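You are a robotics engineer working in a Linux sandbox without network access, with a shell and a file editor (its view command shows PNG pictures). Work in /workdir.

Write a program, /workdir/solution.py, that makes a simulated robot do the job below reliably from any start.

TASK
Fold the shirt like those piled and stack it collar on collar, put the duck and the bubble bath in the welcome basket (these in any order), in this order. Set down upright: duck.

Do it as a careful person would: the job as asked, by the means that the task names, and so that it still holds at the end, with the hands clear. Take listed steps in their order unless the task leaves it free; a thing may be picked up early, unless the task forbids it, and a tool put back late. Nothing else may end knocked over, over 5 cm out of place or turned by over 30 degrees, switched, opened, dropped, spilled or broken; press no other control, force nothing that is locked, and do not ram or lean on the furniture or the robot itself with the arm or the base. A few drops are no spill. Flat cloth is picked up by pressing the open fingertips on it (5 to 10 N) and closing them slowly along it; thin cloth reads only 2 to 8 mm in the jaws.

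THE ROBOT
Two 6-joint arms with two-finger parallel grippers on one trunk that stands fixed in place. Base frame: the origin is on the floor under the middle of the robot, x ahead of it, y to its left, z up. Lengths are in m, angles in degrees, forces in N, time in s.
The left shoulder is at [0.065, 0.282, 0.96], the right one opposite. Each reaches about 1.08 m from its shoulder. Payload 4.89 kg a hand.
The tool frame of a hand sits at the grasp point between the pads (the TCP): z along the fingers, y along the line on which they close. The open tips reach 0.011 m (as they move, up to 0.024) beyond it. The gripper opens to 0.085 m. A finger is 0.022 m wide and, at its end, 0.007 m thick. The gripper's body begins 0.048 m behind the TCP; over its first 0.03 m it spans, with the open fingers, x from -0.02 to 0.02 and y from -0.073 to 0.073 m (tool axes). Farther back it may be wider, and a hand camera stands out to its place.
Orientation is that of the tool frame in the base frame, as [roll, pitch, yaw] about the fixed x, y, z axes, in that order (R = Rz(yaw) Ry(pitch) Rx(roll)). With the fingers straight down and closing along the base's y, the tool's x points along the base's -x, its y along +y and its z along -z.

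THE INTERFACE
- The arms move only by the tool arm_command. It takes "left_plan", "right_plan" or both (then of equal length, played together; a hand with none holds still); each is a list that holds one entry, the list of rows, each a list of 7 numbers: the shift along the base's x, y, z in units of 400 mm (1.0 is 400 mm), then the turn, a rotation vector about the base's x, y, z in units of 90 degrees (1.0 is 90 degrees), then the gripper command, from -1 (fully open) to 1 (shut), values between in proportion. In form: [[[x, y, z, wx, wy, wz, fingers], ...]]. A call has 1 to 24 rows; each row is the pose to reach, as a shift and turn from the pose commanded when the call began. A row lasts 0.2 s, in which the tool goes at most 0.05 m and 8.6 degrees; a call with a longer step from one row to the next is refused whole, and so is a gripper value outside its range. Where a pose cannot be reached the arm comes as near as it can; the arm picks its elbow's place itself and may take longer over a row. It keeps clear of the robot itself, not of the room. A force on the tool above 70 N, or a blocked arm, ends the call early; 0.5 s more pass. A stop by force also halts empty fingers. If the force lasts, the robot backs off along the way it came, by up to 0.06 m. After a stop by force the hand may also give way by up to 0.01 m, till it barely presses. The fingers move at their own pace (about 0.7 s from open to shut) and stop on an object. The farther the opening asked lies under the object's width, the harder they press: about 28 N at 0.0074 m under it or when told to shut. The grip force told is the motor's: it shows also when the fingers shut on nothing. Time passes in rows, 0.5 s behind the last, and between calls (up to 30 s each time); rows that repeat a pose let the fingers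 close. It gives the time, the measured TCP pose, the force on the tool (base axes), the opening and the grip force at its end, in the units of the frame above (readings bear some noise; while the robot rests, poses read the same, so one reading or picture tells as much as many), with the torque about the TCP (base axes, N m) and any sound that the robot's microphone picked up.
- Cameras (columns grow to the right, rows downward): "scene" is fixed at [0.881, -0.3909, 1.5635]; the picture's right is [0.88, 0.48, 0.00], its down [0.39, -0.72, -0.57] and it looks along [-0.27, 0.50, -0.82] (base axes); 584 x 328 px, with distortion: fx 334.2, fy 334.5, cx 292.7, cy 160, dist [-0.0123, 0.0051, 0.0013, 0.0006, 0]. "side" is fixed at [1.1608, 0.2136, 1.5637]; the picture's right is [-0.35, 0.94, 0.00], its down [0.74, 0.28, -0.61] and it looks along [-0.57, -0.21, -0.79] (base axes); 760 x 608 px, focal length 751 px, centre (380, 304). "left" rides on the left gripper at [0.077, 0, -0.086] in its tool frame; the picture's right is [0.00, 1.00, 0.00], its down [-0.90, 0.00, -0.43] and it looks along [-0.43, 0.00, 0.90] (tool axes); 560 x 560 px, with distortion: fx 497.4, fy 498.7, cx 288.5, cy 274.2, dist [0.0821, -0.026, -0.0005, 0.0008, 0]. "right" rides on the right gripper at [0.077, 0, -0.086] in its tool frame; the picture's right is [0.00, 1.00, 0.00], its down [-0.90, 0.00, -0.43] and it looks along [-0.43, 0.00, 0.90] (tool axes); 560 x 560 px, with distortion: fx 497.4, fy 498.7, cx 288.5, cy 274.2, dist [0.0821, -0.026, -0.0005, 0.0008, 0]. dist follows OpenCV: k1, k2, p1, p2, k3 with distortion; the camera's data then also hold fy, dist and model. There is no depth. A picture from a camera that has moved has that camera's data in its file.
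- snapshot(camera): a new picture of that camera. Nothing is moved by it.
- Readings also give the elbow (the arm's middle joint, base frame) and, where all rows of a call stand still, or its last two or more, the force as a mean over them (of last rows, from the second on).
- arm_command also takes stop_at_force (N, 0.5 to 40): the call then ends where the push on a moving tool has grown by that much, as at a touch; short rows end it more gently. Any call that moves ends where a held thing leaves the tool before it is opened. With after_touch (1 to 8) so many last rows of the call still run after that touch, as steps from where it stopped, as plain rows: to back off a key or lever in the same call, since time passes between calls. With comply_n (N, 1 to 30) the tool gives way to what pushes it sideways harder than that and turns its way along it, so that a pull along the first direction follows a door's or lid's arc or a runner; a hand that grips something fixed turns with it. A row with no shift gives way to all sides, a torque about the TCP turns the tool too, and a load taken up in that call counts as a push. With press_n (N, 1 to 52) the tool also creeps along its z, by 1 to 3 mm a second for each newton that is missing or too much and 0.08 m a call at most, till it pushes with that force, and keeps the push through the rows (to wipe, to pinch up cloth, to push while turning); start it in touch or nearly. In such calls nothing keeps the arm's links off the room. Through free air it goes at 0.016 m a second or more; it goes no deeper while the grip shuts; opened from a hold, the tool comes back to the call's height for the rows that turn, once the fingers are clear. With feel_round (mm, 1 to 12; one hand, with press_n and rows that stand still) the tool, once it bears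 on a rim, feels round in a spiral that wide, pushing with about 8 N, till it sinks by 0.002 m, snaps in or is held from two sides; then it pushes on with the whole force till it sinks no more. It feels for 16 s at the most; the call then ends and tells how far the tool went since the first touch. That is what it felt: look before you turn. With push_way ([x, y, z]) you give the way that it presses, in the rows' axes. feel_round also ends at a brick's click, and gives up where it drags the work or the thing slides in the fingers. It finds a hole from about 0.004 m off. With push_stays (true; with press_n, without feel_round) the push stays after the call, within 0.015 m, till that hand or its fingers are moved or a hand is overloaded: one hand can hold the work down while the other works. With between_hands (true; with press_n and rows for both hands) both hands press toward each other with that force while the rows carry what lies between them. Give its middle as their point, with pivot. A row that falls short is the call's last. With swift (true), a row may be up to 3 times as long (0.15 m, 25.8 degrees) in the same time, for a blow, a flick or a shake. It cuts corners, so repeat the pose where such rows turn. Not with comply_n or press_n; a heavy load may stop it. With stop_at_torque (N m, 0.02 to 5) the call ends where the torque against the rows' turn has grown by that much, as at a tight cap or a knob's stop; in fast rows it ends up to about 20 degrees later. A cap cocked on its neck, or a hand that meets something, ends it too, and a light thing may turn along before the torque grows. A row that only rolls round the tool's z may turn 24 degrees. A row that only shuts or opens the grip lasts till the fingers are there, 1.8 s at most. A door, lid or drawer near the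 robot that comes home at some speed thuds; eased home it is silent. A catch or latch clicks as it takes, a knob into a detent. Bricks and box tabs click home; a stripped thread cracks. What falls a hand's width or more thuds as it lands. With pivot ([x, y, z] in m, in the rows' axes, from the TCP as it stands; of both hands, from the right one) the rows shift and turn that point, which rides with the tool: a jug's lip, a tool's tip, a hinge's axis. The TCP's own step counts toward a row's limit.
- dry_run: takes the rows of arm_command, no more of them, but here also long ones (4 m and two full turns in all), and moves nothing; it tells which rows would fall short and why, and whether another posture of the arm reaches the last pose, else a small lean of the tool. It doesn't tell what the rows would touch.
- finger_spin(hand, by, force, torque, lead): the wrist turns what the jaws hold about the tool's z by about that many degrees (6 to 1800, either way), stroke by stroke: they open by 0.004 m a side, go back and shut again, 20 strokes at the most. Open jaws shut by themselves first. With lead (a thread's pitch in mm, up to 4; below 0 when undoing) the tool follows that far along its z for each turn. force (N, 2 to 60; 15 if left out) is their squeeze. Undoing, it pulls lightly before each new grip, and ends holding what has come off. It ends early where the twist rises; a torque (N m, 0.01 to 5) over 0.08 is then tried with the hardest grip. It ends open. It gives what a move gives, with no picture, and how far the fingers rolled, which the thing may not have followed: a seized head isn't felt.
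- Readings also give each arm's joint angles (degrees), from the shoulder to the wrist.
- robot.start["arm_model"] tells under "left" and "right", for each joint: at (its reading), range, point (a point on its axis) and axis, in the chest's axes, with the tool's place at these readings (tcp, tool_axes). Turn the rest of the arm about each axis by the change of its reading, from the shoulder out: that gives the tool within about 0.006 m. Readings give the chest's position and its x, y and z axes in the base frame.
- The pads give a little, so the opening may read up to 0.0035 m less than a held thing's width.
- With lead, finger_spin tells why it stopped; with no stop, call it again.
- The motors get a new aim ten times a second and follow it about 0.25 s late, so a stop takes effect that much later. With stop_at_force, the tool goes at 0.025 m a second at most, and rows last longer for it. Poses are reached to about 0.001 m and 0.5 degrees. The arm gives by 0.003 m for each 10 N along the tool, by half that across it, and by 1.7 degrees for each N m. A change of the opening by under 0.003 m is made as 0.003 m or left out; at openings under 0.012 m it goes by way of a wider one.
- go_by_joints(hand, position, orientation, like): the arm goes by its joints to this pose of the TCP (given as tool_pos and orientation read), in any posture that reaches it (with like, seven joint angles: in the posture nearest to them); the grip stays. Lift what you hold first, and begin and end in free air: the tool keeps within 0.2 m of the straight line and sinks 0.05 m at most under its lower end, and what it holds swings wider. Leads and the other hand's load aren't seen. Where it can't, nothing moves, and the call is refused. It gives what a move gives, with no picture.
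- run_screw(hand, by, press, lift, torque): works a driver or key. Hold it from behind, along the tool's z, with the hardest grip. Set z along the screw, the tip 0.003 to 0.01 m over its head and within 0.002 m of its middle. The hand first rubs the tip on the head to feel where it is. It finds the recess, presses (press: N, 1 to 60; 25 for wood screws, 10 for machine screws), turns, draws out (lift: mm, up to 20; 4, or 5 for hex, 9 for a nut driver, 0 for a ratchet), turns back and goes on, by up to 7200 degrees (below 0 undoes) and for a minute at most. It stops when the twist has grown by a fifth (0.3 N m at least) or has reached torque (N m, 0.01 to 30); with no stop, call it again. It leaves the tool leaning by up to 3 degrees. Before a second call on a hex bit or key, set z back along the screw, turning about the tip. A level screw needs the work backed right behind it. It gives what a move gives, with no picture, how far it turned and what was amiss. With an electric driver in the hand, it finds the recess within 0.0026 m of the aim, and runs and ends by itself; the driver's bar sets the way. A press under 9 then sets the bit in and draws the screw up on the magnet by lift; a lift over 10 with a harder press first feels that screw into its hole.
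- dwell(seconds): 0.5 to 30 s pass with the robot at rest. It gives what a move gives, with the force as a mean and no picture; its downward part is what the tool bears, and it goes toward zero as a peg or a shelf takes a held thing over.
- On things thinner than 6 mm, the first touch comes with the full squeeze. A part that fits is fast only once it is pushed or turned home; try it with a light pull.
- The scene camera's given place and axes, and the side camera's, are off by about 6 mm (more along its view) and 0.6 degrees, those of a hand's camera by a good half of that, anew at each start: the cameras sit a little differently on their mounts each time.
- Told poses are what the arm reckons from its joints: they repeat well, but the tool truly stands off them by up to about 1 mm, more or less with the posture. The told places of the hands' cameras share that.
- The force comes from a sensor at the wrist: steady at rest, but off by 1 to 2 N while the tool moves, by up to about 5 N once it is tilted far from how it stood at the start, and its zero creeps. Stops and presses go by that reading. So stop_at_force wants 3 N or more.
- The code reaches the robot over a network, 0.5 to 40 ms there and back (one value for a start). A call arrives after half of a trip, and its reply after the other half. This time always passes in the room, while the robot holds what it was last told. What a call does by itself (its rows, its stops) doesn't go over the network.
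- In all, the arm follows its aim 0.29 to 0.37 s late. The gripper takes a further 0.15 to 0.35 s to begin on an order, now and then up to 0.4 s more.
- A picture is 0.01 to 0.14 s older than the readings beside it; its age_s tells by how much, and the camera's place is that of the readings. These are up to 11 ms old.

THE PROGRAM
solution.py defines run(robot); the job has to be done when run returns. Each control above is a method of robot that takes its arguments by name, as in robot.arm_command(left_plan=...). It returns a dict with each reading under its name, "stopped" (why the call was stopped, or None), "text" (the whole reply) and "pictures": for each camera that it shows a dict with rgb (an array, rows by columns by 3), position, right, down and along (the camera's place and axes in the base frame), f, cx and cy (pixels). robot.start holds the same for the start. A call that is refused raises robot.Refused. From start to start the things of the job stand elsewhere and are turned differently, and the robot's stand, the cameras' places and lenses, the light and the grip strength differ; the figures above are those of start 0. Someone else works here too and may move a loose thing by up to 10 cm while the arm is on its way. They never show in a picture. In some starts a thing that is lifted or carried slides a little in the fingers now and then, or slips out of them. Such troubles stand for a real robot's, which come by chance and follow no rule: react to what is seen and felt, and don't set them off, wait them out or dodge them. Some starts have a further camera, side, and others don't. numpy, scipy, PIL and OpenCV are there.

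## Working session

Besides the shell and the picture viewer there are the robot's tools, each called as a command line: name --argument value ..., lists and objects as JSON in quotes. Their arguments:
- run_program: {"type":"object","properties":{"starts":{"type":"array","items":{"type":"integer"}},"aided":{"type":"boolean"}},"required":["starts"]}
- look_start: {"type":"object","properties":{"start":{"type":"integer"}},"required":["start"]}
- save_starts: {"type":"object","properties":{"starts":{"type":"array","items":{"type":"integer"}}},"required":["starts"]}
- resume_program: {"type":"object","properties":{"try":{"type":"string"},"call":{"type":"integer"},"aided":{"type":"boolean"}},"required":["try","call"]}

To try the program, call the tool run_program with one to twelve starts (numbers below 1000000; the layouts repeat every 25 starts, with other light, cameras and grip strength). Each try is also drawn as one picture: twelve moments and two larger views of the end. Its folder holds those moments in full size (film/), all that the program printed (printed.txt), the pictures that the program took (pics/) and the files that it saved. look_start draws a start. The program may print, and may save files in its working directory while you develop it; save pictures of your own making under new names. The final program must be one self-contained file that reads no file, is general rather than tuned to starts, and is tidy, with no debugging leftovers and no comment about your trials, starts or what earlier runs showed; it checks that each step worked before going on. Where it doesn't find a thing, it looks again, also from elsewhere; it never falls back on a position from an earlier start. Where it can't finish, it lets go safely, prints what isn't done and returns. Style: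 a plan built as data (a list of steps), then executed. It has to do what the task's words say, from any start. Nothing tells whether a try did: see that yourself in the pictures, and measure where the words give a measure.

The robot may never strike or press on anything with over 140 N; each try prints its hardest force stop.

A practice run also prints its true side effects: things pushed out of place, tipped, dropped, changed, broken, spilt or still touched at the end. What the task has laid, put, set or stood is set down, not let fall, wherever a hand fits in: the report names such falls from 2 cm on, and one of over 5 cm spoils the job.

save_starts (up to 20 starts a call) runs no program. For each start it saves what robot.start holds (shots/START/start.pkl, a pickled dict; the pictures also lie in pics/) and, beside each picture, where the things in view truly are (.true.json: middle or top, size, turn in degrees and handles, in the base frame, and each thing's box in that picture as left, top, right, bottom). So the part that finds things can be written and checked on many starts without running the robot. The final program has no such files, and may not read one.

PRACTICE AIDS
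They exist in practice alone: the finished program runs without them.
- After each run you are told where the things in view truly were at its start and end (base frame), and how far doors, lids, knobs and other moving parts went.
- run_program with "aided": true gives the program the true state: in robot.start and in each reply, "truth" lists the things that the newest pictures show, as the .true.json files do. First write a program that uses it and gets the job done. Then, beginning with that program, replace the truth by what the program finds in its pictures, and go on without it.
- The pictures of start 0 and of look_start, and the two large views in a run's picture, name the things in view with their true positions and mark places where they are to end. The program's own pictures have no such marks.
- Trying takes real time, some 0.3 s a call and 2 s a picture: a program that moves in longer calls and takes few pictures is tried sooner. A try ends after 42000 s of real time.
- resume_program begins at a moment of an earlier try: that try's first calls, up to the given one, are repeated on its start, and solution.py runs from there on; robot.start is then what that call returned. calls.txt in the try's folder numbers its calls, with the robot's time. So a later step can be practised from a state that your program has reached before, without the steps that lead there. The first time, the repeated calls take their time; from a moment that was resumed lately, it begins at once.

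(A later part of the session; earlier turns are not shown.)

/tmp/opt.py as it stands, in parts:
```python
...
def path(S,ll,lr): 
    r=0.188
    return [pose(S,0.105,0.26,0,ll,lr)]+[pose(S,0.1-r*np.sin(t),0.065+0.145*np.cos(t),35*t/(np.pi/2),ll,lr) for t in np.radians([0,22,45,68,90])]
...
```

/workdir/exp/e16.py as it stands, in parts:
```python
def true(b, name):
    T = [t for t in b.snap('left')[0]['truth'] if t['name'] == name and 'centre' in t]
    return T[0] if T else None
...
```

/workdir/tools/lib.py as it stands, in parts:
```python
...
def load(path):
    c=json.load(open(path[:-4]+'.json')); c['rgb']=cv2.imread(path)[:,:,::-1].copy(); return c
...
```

View /workdir/v/a.png

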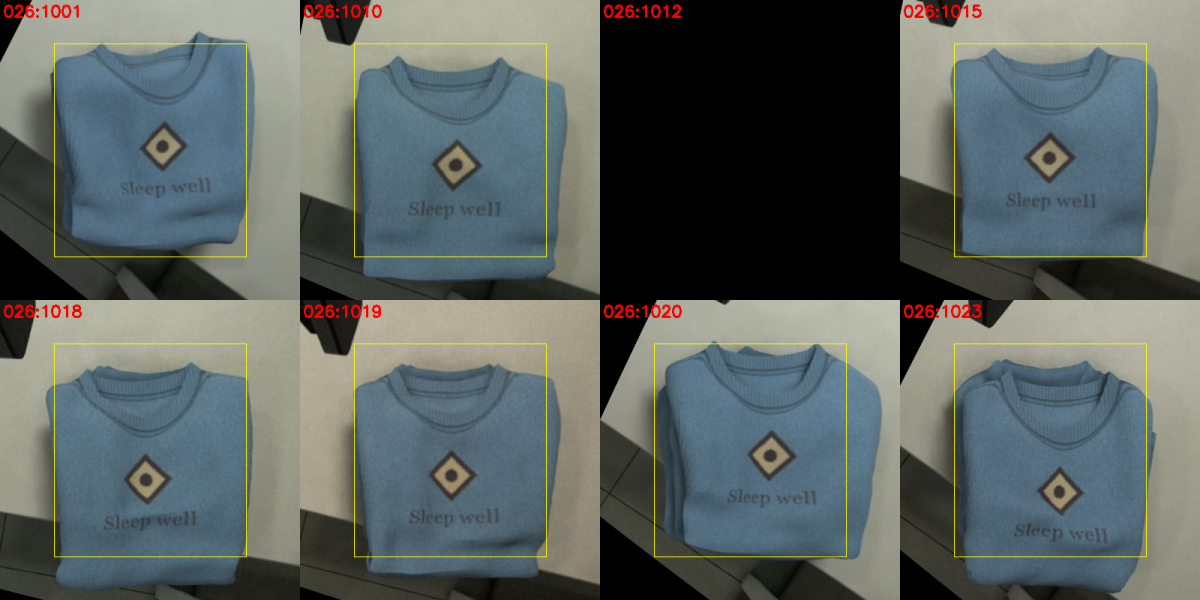

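```bash
cd /workdir && cat > /tmp/c1.py <<'E'
import sys,glob,json,os; sys.path.insert(0,'/workdir/tools')
import numpy as np
def loc(F,p): d=np.array(p[:2])-F[:2]; c,s=np.cos(np.radians(F[2])),np.sin(np.radians(F[2])); return np.round(np.array([c*d[0]+s*d[1],-s*d[0]+c*d[1]])*1000)
for r in sorted(glob.glob('runs/026*')):
    for l in open(r+'/log.jsonl'):
        e=json.loads(l)
        if e['tag'] in('pile','stack'):
            S=e['slabs']; print(r[-4:],e['tag'],'seen-in-top',loc(S[0],e['seen']),'in-bot',loc(S[1],e['seen']),'dyaw %.1f'%(e['seen'][2]-S[0][2]),'size',np.round(np.array(e['seen'][3:])*1000), 'top',np.round(S[0],3))
E
python3 /tmp/c1.py; cat tools/lib.py | head -60; python3 - <<'E'
import json,glob
f=sorted(glob.glob('/workdir/shots/18/pics/*scene.true.json')+glob.glob('/workdir/shots/18/*scene.true.json'))
print(f)
T=json.load(open(f[0]))
print(json.dumps(T)[:3000])
E
```

```text
1001 pile seen-in-top [1. 1.] in-bot [-6.  4.] dyaw 0.0 size [188. 171.] top [ 0.79  -0.655  8.   ]
1001 pile seen-in-top [ 2. -0.] in-bot [-5.  6.] dyaw 0.0 size [189. 172.] top [ 0.723 -0.466 27.   ]
1001 pile seen-in-top [ 1. -0.] in-bot [-2.  9.] dyaw 0.0 size [190. 171.] top [ 0.716 -0.455 33.   ]
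1001 stack seen-in-top [ 4. -7.] in-bot [1. 5.] dyaw 5.0 size [198. 189.] top [ 0.714 -0.453 35.   ]
1010 pile seen-in-top [-7. -2.] in-bot [-13.   0.] dyaw 0.5 size [195. 176.] top [ 0.757 -0.626 18.   ]
1010 pile seen-in-top [-8. -1.] in-bot [-15.   2.] dyaw 0.6 size [193. 176.] top [ 0.667 -0.43  18.   ]
1010 stack seen-in-top [-20.  -9.] in-bot [-26.  -7.] dyaw -0.4 size [207. 197.] top [ 0.675 -0.427 19.   ]
1015 pile seen-in-top [-2. -1.] in-bot [-9.  5.] dyaw -1.0 size [189. 173.] top [ 0.833 -0.543  1.   ]
1015 pile seen-in-top [-2. -1.] in-bot [-8.  2.] dyaw -0.4 size [191. 175.] top [ 0.718 -0.367 18.   ]
1015 stack seen-in-top [-5. -5.] in-bot [-12.  -2.] dyaw 1.1 size [196. 192.] top [ 0.718 -0.367 19.   ]
1018 pile seen-in-top [-7.  0.] in-bot [-13.   6.] dyaw 0.0 size [191. 173.] top [ 0.77  -0.511  0.   ]
1018 pile seen-in-top [-7.  1.] in-bot [-15.   5.] dyaw -0.6 size [191. 175.] top [ 0.67  -0.357 10.   ]
1018 stack seen-in-top [-25.  -2.] in-bot [-32.   1.] dyaw 2.9 size [209. 190.] top [ 0.675 -0.356 10.   ]
1019 pile seen-in-top [-3. -2.] in-bot [-10.   4.] dyaw -1.5 size [187. 171.] top [ 0.768 -0.507  2.   ]
1019 pile seen-in-top [-3.  0.] in-bot [-11.   4.] dyaw -1.4 size [187. 172.] top [ 0.672 -0.355 14.   ]
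1019 stack seen-in-top [-21.  -6.] in-bot [-28.  -3.] dyaw -0.4 size [199. 192.] top [ 0.686 -0.35  14.   ]
1020 pile seen-in-top [-1. -1.] in-bot [-9.  5.] dyaw 0.0 size [188. 172.] top [ 0.764 -0.682  0.   ]
1020 pile seen-in-top [  3. -14.] in-bot [-16.  20.] dyaw -2.3 size [201. 202.] top [ 0.67  -0.451 28.   ]
1020 pile seen-in-top [  3. -16.] in-bot [-17.  20.] dyaw -2.3 size [201. 203.] top [ 0.656 -0.439 28.   ]
1020 stack seen-in-top [ -3. -18.] in-bot [-19.  20.] dyaw -1.3 size [199. 208.] top [ 0.654 -0.431 34.   ]
1023 pile seen-in-top [-6.  0.] in-bot [-9.  7.] dyaw 0.0 size [189. 173.] top [  0.863  -0.636 -18.   ]
1023 pile seen-in-top [-3.  2.] in-bot [-9.  8.] dyaw -0.9 size [191. 174.] top [ 0.728 -0.436 29.   ]
1023 pile seen-in-top [-3.  2.] in-bot [-9. 10.] dyaw -1.4 size [191. 173.] top [ 0.713 -0.432 31.   ]
1023 stack seen-in-top [-23.  -1.] in-bot [-26.   8.] dyaw -3.4 size [213. 190.] top [ 0.723 -0.42  35.   ]
import json,pickle,numpy as np,cv2
from scipy.spatial.transform import Rotation as Rot
def load(path):
    c=json.load(open(path[:-4]+'.json')); c['rgb']=cv2.imread(path)[:,:,::-1].copy(); return c
def KD(c): return np.array([[c['f'],0,c['cx']],[0,c.get('fy',c['f']),c['cy']],[0,0,1.]]),np.array(c.get('dist',[0]*5),float)
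def axes(c): return np.array([c['right'],c['down'],c['along']])
def proj(c,P):
    P=np.asarray(P,float); q=(P.reshape(-1,3)-c['position'])@axes(c).T
    K,D=KD(c); z=np.maximum(q[:,2],1e-3); x=q[:,0]/z;y=q[:,1]/z; r=np.minimum(x*x+y*y,1.5)
    k=1+D[0]*r+D[1]*r*r
    u=x*k+2*D[2]*x*y+D[3]*(r+2*x*x); v=y*k+D[2]*(r+2*y*y)+2*D[3]*x*y
    return np.stack([K[0,0]*u+K[0,2],K[1,1]*v+K[1,2]],-1).reshape(P.shape[:-1]+(2,))
def ray(c,uv):
    K,D=KD(c); n=cv2.undistortPoints(np.asarray(uv,float).reshape(-1,1,2),K,D).reshape(-1,2)
    return np.c_[n,np.ones(len(n))]@axes(c)
def back(c,uv,z):
    d=ray(c,uv); p=np.array(c['position']); return p+d*((z-p[2])/d[:,2])[:,None]
def ortho(c,x0,x1,y0,y1,z,res=0.001):
    xs=np.arange(x1,x0,-res); ys=np.arange(y1,y0,-res)
    P=np.stack(np.broadcast_arrays(xs[:,None],ys[None,:],z),-1)
    uv=proj(c,P).astype(np.float32)
    return cv2.remap(c['rgb'],uv[...,0],uv[...,1],cv2.INTER_LINEAR)
def grid(im,x0,x1,y0,y1,res=0.001,st=0.05):
    im=im.copy()
    for x in np.arange(np.ceil(x0/st)*st,x1,st):
        r=int(round((x1-x)/res)); im[r:r+1,::4]=(255,255,0); cv2.putText(im,f'{x:.2f}',(2,r-2),0,0.4,(255,255,0),1)
    for y in np.arange(np.ceil(y0/st)*st,y1,st):
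        r=int(round((y1-y)/res)); im[::4,r:r+1]=(255,255,0); cv2.putText(im,f'{y:.2f}',(r+2,12),0,0.4,(255,255,0),1)
    return im
class Arm:
    def __init__(s,m,chest=(0,0,0.96)):
        k=[0,1,3,4,5,6]
        s.at=np.radians(m['at'])[k]; s.pt=np.array(m['point'])[k]+chest; s.ax=np.array(m['axis'])[k]; s.ax/=np.linalg.norm(s.ax,axis=1)[:,None]
        s.rng=np.radians(m['range'])[k]; s.tcp=np.array(m['tcp'])+chest; s.R0=Rot.from_matrix(np.array(m['tool_axes']).T).as_matrix()
    def fk(s,q):
        R=np.eye(3);t=np.zeros(3);P=[];A=[]
        for i in range(6):
            P.append(R@s.pt[i]+t);A.append(R@s.ax[i])
            r=cv2.Rodrigues(s.ax[i]*(q[i]-s.at[i]))[0]; t=t+R@(s.pt[i]-r@s.pt[i]); R=R@r
        return R@s.tcp+t,R@s.R0,np.array(P),np.array(A)
    def ik(s,p,R,q=None,n=60):
        q=s.at.copy() if q is None else q.copy(); R=R.as_matrix()
        for _ in range(n):
            t,M,P,A=s.fk(q); e=np.r_[p-t,0.3*cv2.Rodrigues(R@M.T)[0].ravel()]
            if np.linalg.norm(e)<1e-4: break
            J=np.r_[np.cross(A,t-P).T,0.3*A.T]
            dq=J.T@np.linalg.solve(J@J.T+1e-4*np.eye(6),e); m=np.abs(dq).max()
            q=np.clip(q+dq*min(1,0.3/m),s.rng[:,0],s.rng[:,1])
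        return q,np.linalg.norm(e)
def arms(i=0):
    d=pickle.load(open(f'/workdir/shots/{i}/start.pkl','rb')); return {h:Arm(d['arm_model'][h]) for h in('left','right')}
def ori(yaw=0., tilt=0., head=0.):
    h = np.radians(head)
    return Rot.from_rotvec(np.radians(tilt)*np.array([np.sin(h), -np.cos(h), 0]))*Rot.from_euler('z', yaw, degrees=True)*Rot.from_euler('xyz',[180,0,180],degrees=True)
['/workdir/shots/18/pics/000_scene.true.json']
{"time_s": 0.0, "things": [{"name": "blue sleep shirt", "centre": [0.845, -0.185, 0.742], "corners": [[0.938, 0.049, 0.743], [0.635, -0.041, 0.742], [0.645, -0.342, 0.743], [0.954, -0.411, 0.743]], "top_z": 0.748, "own_corners": [[0.635, -0.041, 0.742], [0.645, -0.342, 0.743], [0.954, -0.411, 0.743], [0.938, 0.049, 0.743]], "lies_open": 1.0, "neck": [1.025, -0.179, 0.742], "box": [144, 194, 375, 331]}, {"name": "duck", "centre": [0.683, 0.263, 0.767], "size": [0.045, 0.062, 0.054], "yaw": 123.0, "tilt": 0, "foot_top_z": [0.74, 0.793], "box": [335, 136, 360, 154]}, {"name": "welcome basket", "top": [0.85, 0.215, 0.747], "size": [0.132, 0.132], "yaw": 0.0}, {"name": "bubble bath", "centre": [0.689, 0.096, 0.786], "size": [0.034, 0.034, 0.092], "yaw": -93.0, "tilt": 0, "foot_top_z": [0.74, 0.832], "box": [302, 150, 316, 183]}, {"name": "welcome basket", "centre": [0.85, 0.215, 0.775], "size": [0.206, 0.212, 0.07], "yaw": 0.0, "tilt": 0, "foot_top_z": [0.74, 0.81], "box": [346, 146, 432, 216]}, {"name": "folded blue sleep shirt", "centre": [0.77, -0.511, 0.77], "size": [0.18, 0.199, 0.02], "yaw": -90.0, "tilt": 0, "foot_top_z": [0.76, 0.781], "box": [58, 307, 119, 330]}, {"name": "folded blue sleep shirt", "centre": [0.776, -0.517, 0.75], "size": [0.18, 0.199, 0.02], "yaw": -92.0, "tilt": 0, "foot_top_z": [0.737, 0.762]}]}
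```

```bash
cd /workdir && grep -l "left the tool" runs/*/printed.txt runs/*/calls.txt | head -20; ls runs | wc -l; sed -n 34,52p runs/026_start1020/calls.txt | cut -c1-260; echo; sed -n 34,64p runs/026_start1019/calls.txt | cut -c1-260
```

```text
runs/010_start44/printed.txt
runs/010_start69/printed.txt
runs/018_start144/printed.txt
runs/018_start169/printed.txt
runs/026_start1012/printed.txt
97
34 60.6 s arm_command
35 61.7 s arm_command
36 65.5 s arm_command
37 65.5 s snapshot
38 65.7 s snapshot
39 69.7 s arm_command
40 71.4 s arm_command
41 73.2 s arm_command
42 74.3 s arm_command
43 77.9 s arm_command
44 77.9 s snapshot
45 78.0 s snapshot
46 81.7 s arm_command
47 83.3 s arm_command
48 85.2 s arm_command
49 87.3 s arm_command
50 94.8 s arm_command
51 97.4 s arm_command
52 99.7 s arm_command

34 61.1 s arm_command
35 61.2 s snapshot
36 61.3 s snapshot
37 64.8 s arm_command
38 66.4 s arm_command
39 69.9 s arm_command
40 71.0 s arm_command
41 74.5 s arm_command
42 74.5 s snapshot
43 74.7 s snapshot
44 78.3 s arm_command
45 80.1 s arm_command
46 82.0 s arm_command
47 84.0 s arm_command
48 87.1 s arm_command
49 92.2 s arm_command
50 94.8 s arm_command
51 96.7 s arm_command
52 100.2 s arm_command
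53 103.6 s arm_command
54 103.7 s snapshot
55 103.8 s snapshot
```

View /workdir/runs/026_start1019/film.png

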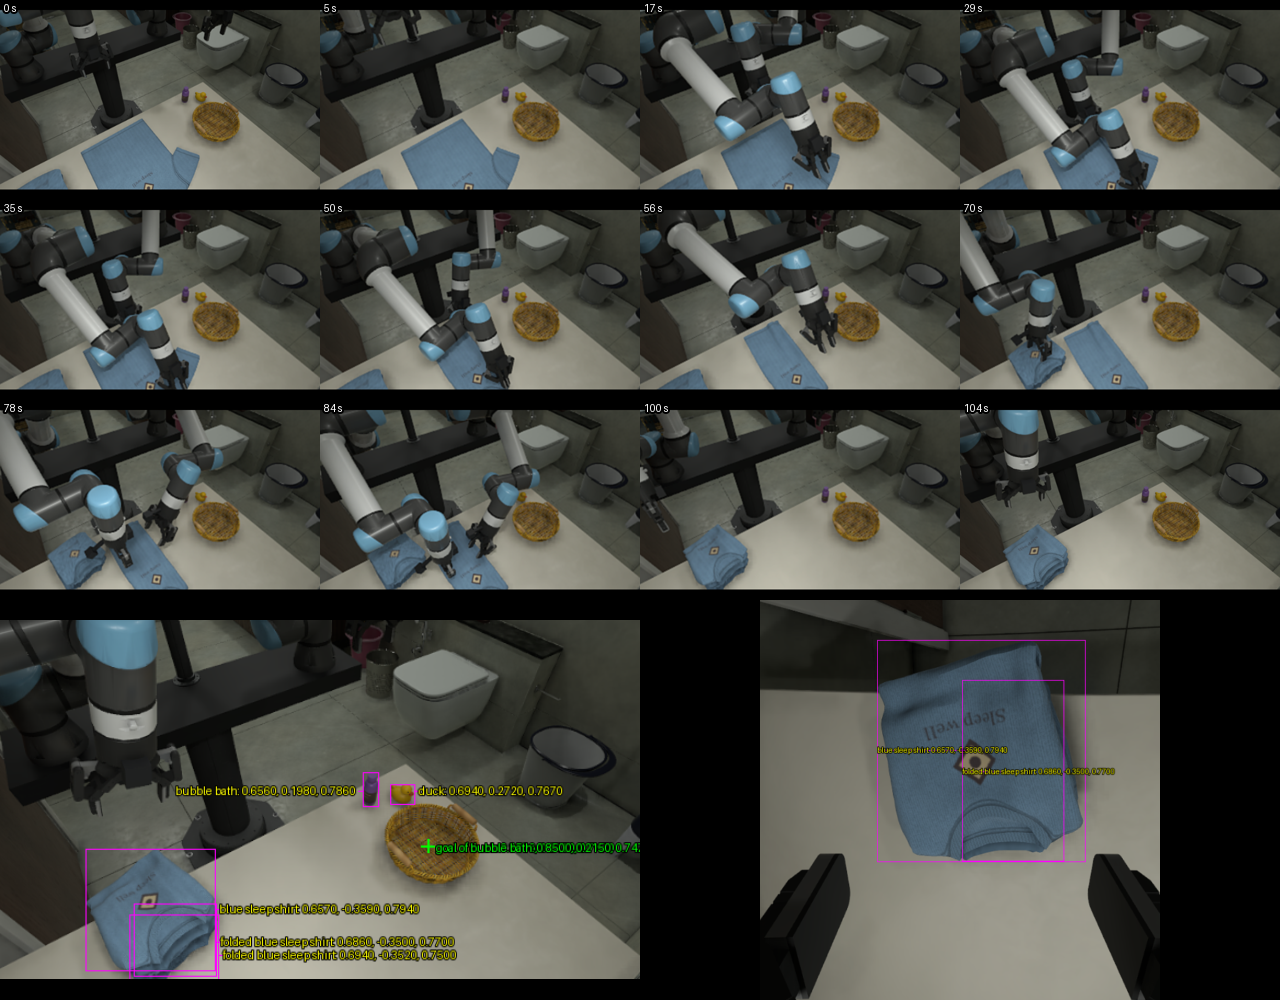

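```bash
cd /workdir && for r in runs/026*; do echo $r $(grep '"f"' $r/log.jsonl); done; sed -n 26,36p runs/026_start1020/calls.txt; for r in runs/010_start44 runs/010_start69 runs/018_start144 runs/018_start169; do grep "left the tool" $r/printed.txt | cut -c1-220; done; ls runs/026_start1019/film
```

```text
runs/026_start1001 {"tag": "f", "f": [[0.8, -0.1, 11.4], [0.0, 0.5, 8.4]]}
runs/026_start1010 {"tag": "f", "f": [[-3.1, 1.4, 9.2], [-2.3, -1.4, 11.4]]}
runs/026_start1012
runs/026_start1015 {"tag": "f", "f": [[3.0, 2.6, 11.9], [-0.2, 0.9, 8.3]]}
runs/026_start1018 {"tag": "f", "f": [[-2.1, -0.1, 8.1], [-3.4, -1.9, 14.6]]}
runs/026_start1019 {"tag": "f", "f": [[-8.6, 1.1, 13.4], [-3.8, 0.9, 9.3]]}
runs/026_start1020 {"tag": "f", "f": [[0.2, 3.9, 9.0], [1.4, 1.6, 7.4]]}
runs/026_start1023 {"tag": "f", "f": [[0.3, -0.7, 5.7], [-0.3, -1.6, 11.4]]}
26 46.9 s arm_command
27 46.9 s snapshot
28 47.0 s snapshot
29 50.5 s arm_command
30 50.6 s snapshot
31 50.7 s snapshot
32 55.0 s arm_command
33 56.6 s arm_command
34 60.6 s arm_command
35 61.7 s arm_command
36 65.5 s arm_command
STOPPED stopped in row 3 (left hand): the held thing left the tool; the commanded pose is now the 
STOPPED stopped in row 3 (right hand): the held thing left the tool; the commanded pose is now the
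STOPPED 80.0 row 3 (right hand): the held thing left the tool; the commanded pose 
STOPPED 71.4 row 3 (right hand): the held thing left the tool; the commanded pose 
00_0s.png
01_5s.png
02_17s.png
03_29s.png
04_35s.png
05_50s.png
06_56s.png
07_70s.png
08_78s.png
09_84s.png
10_100s.png
11_104s.png
```

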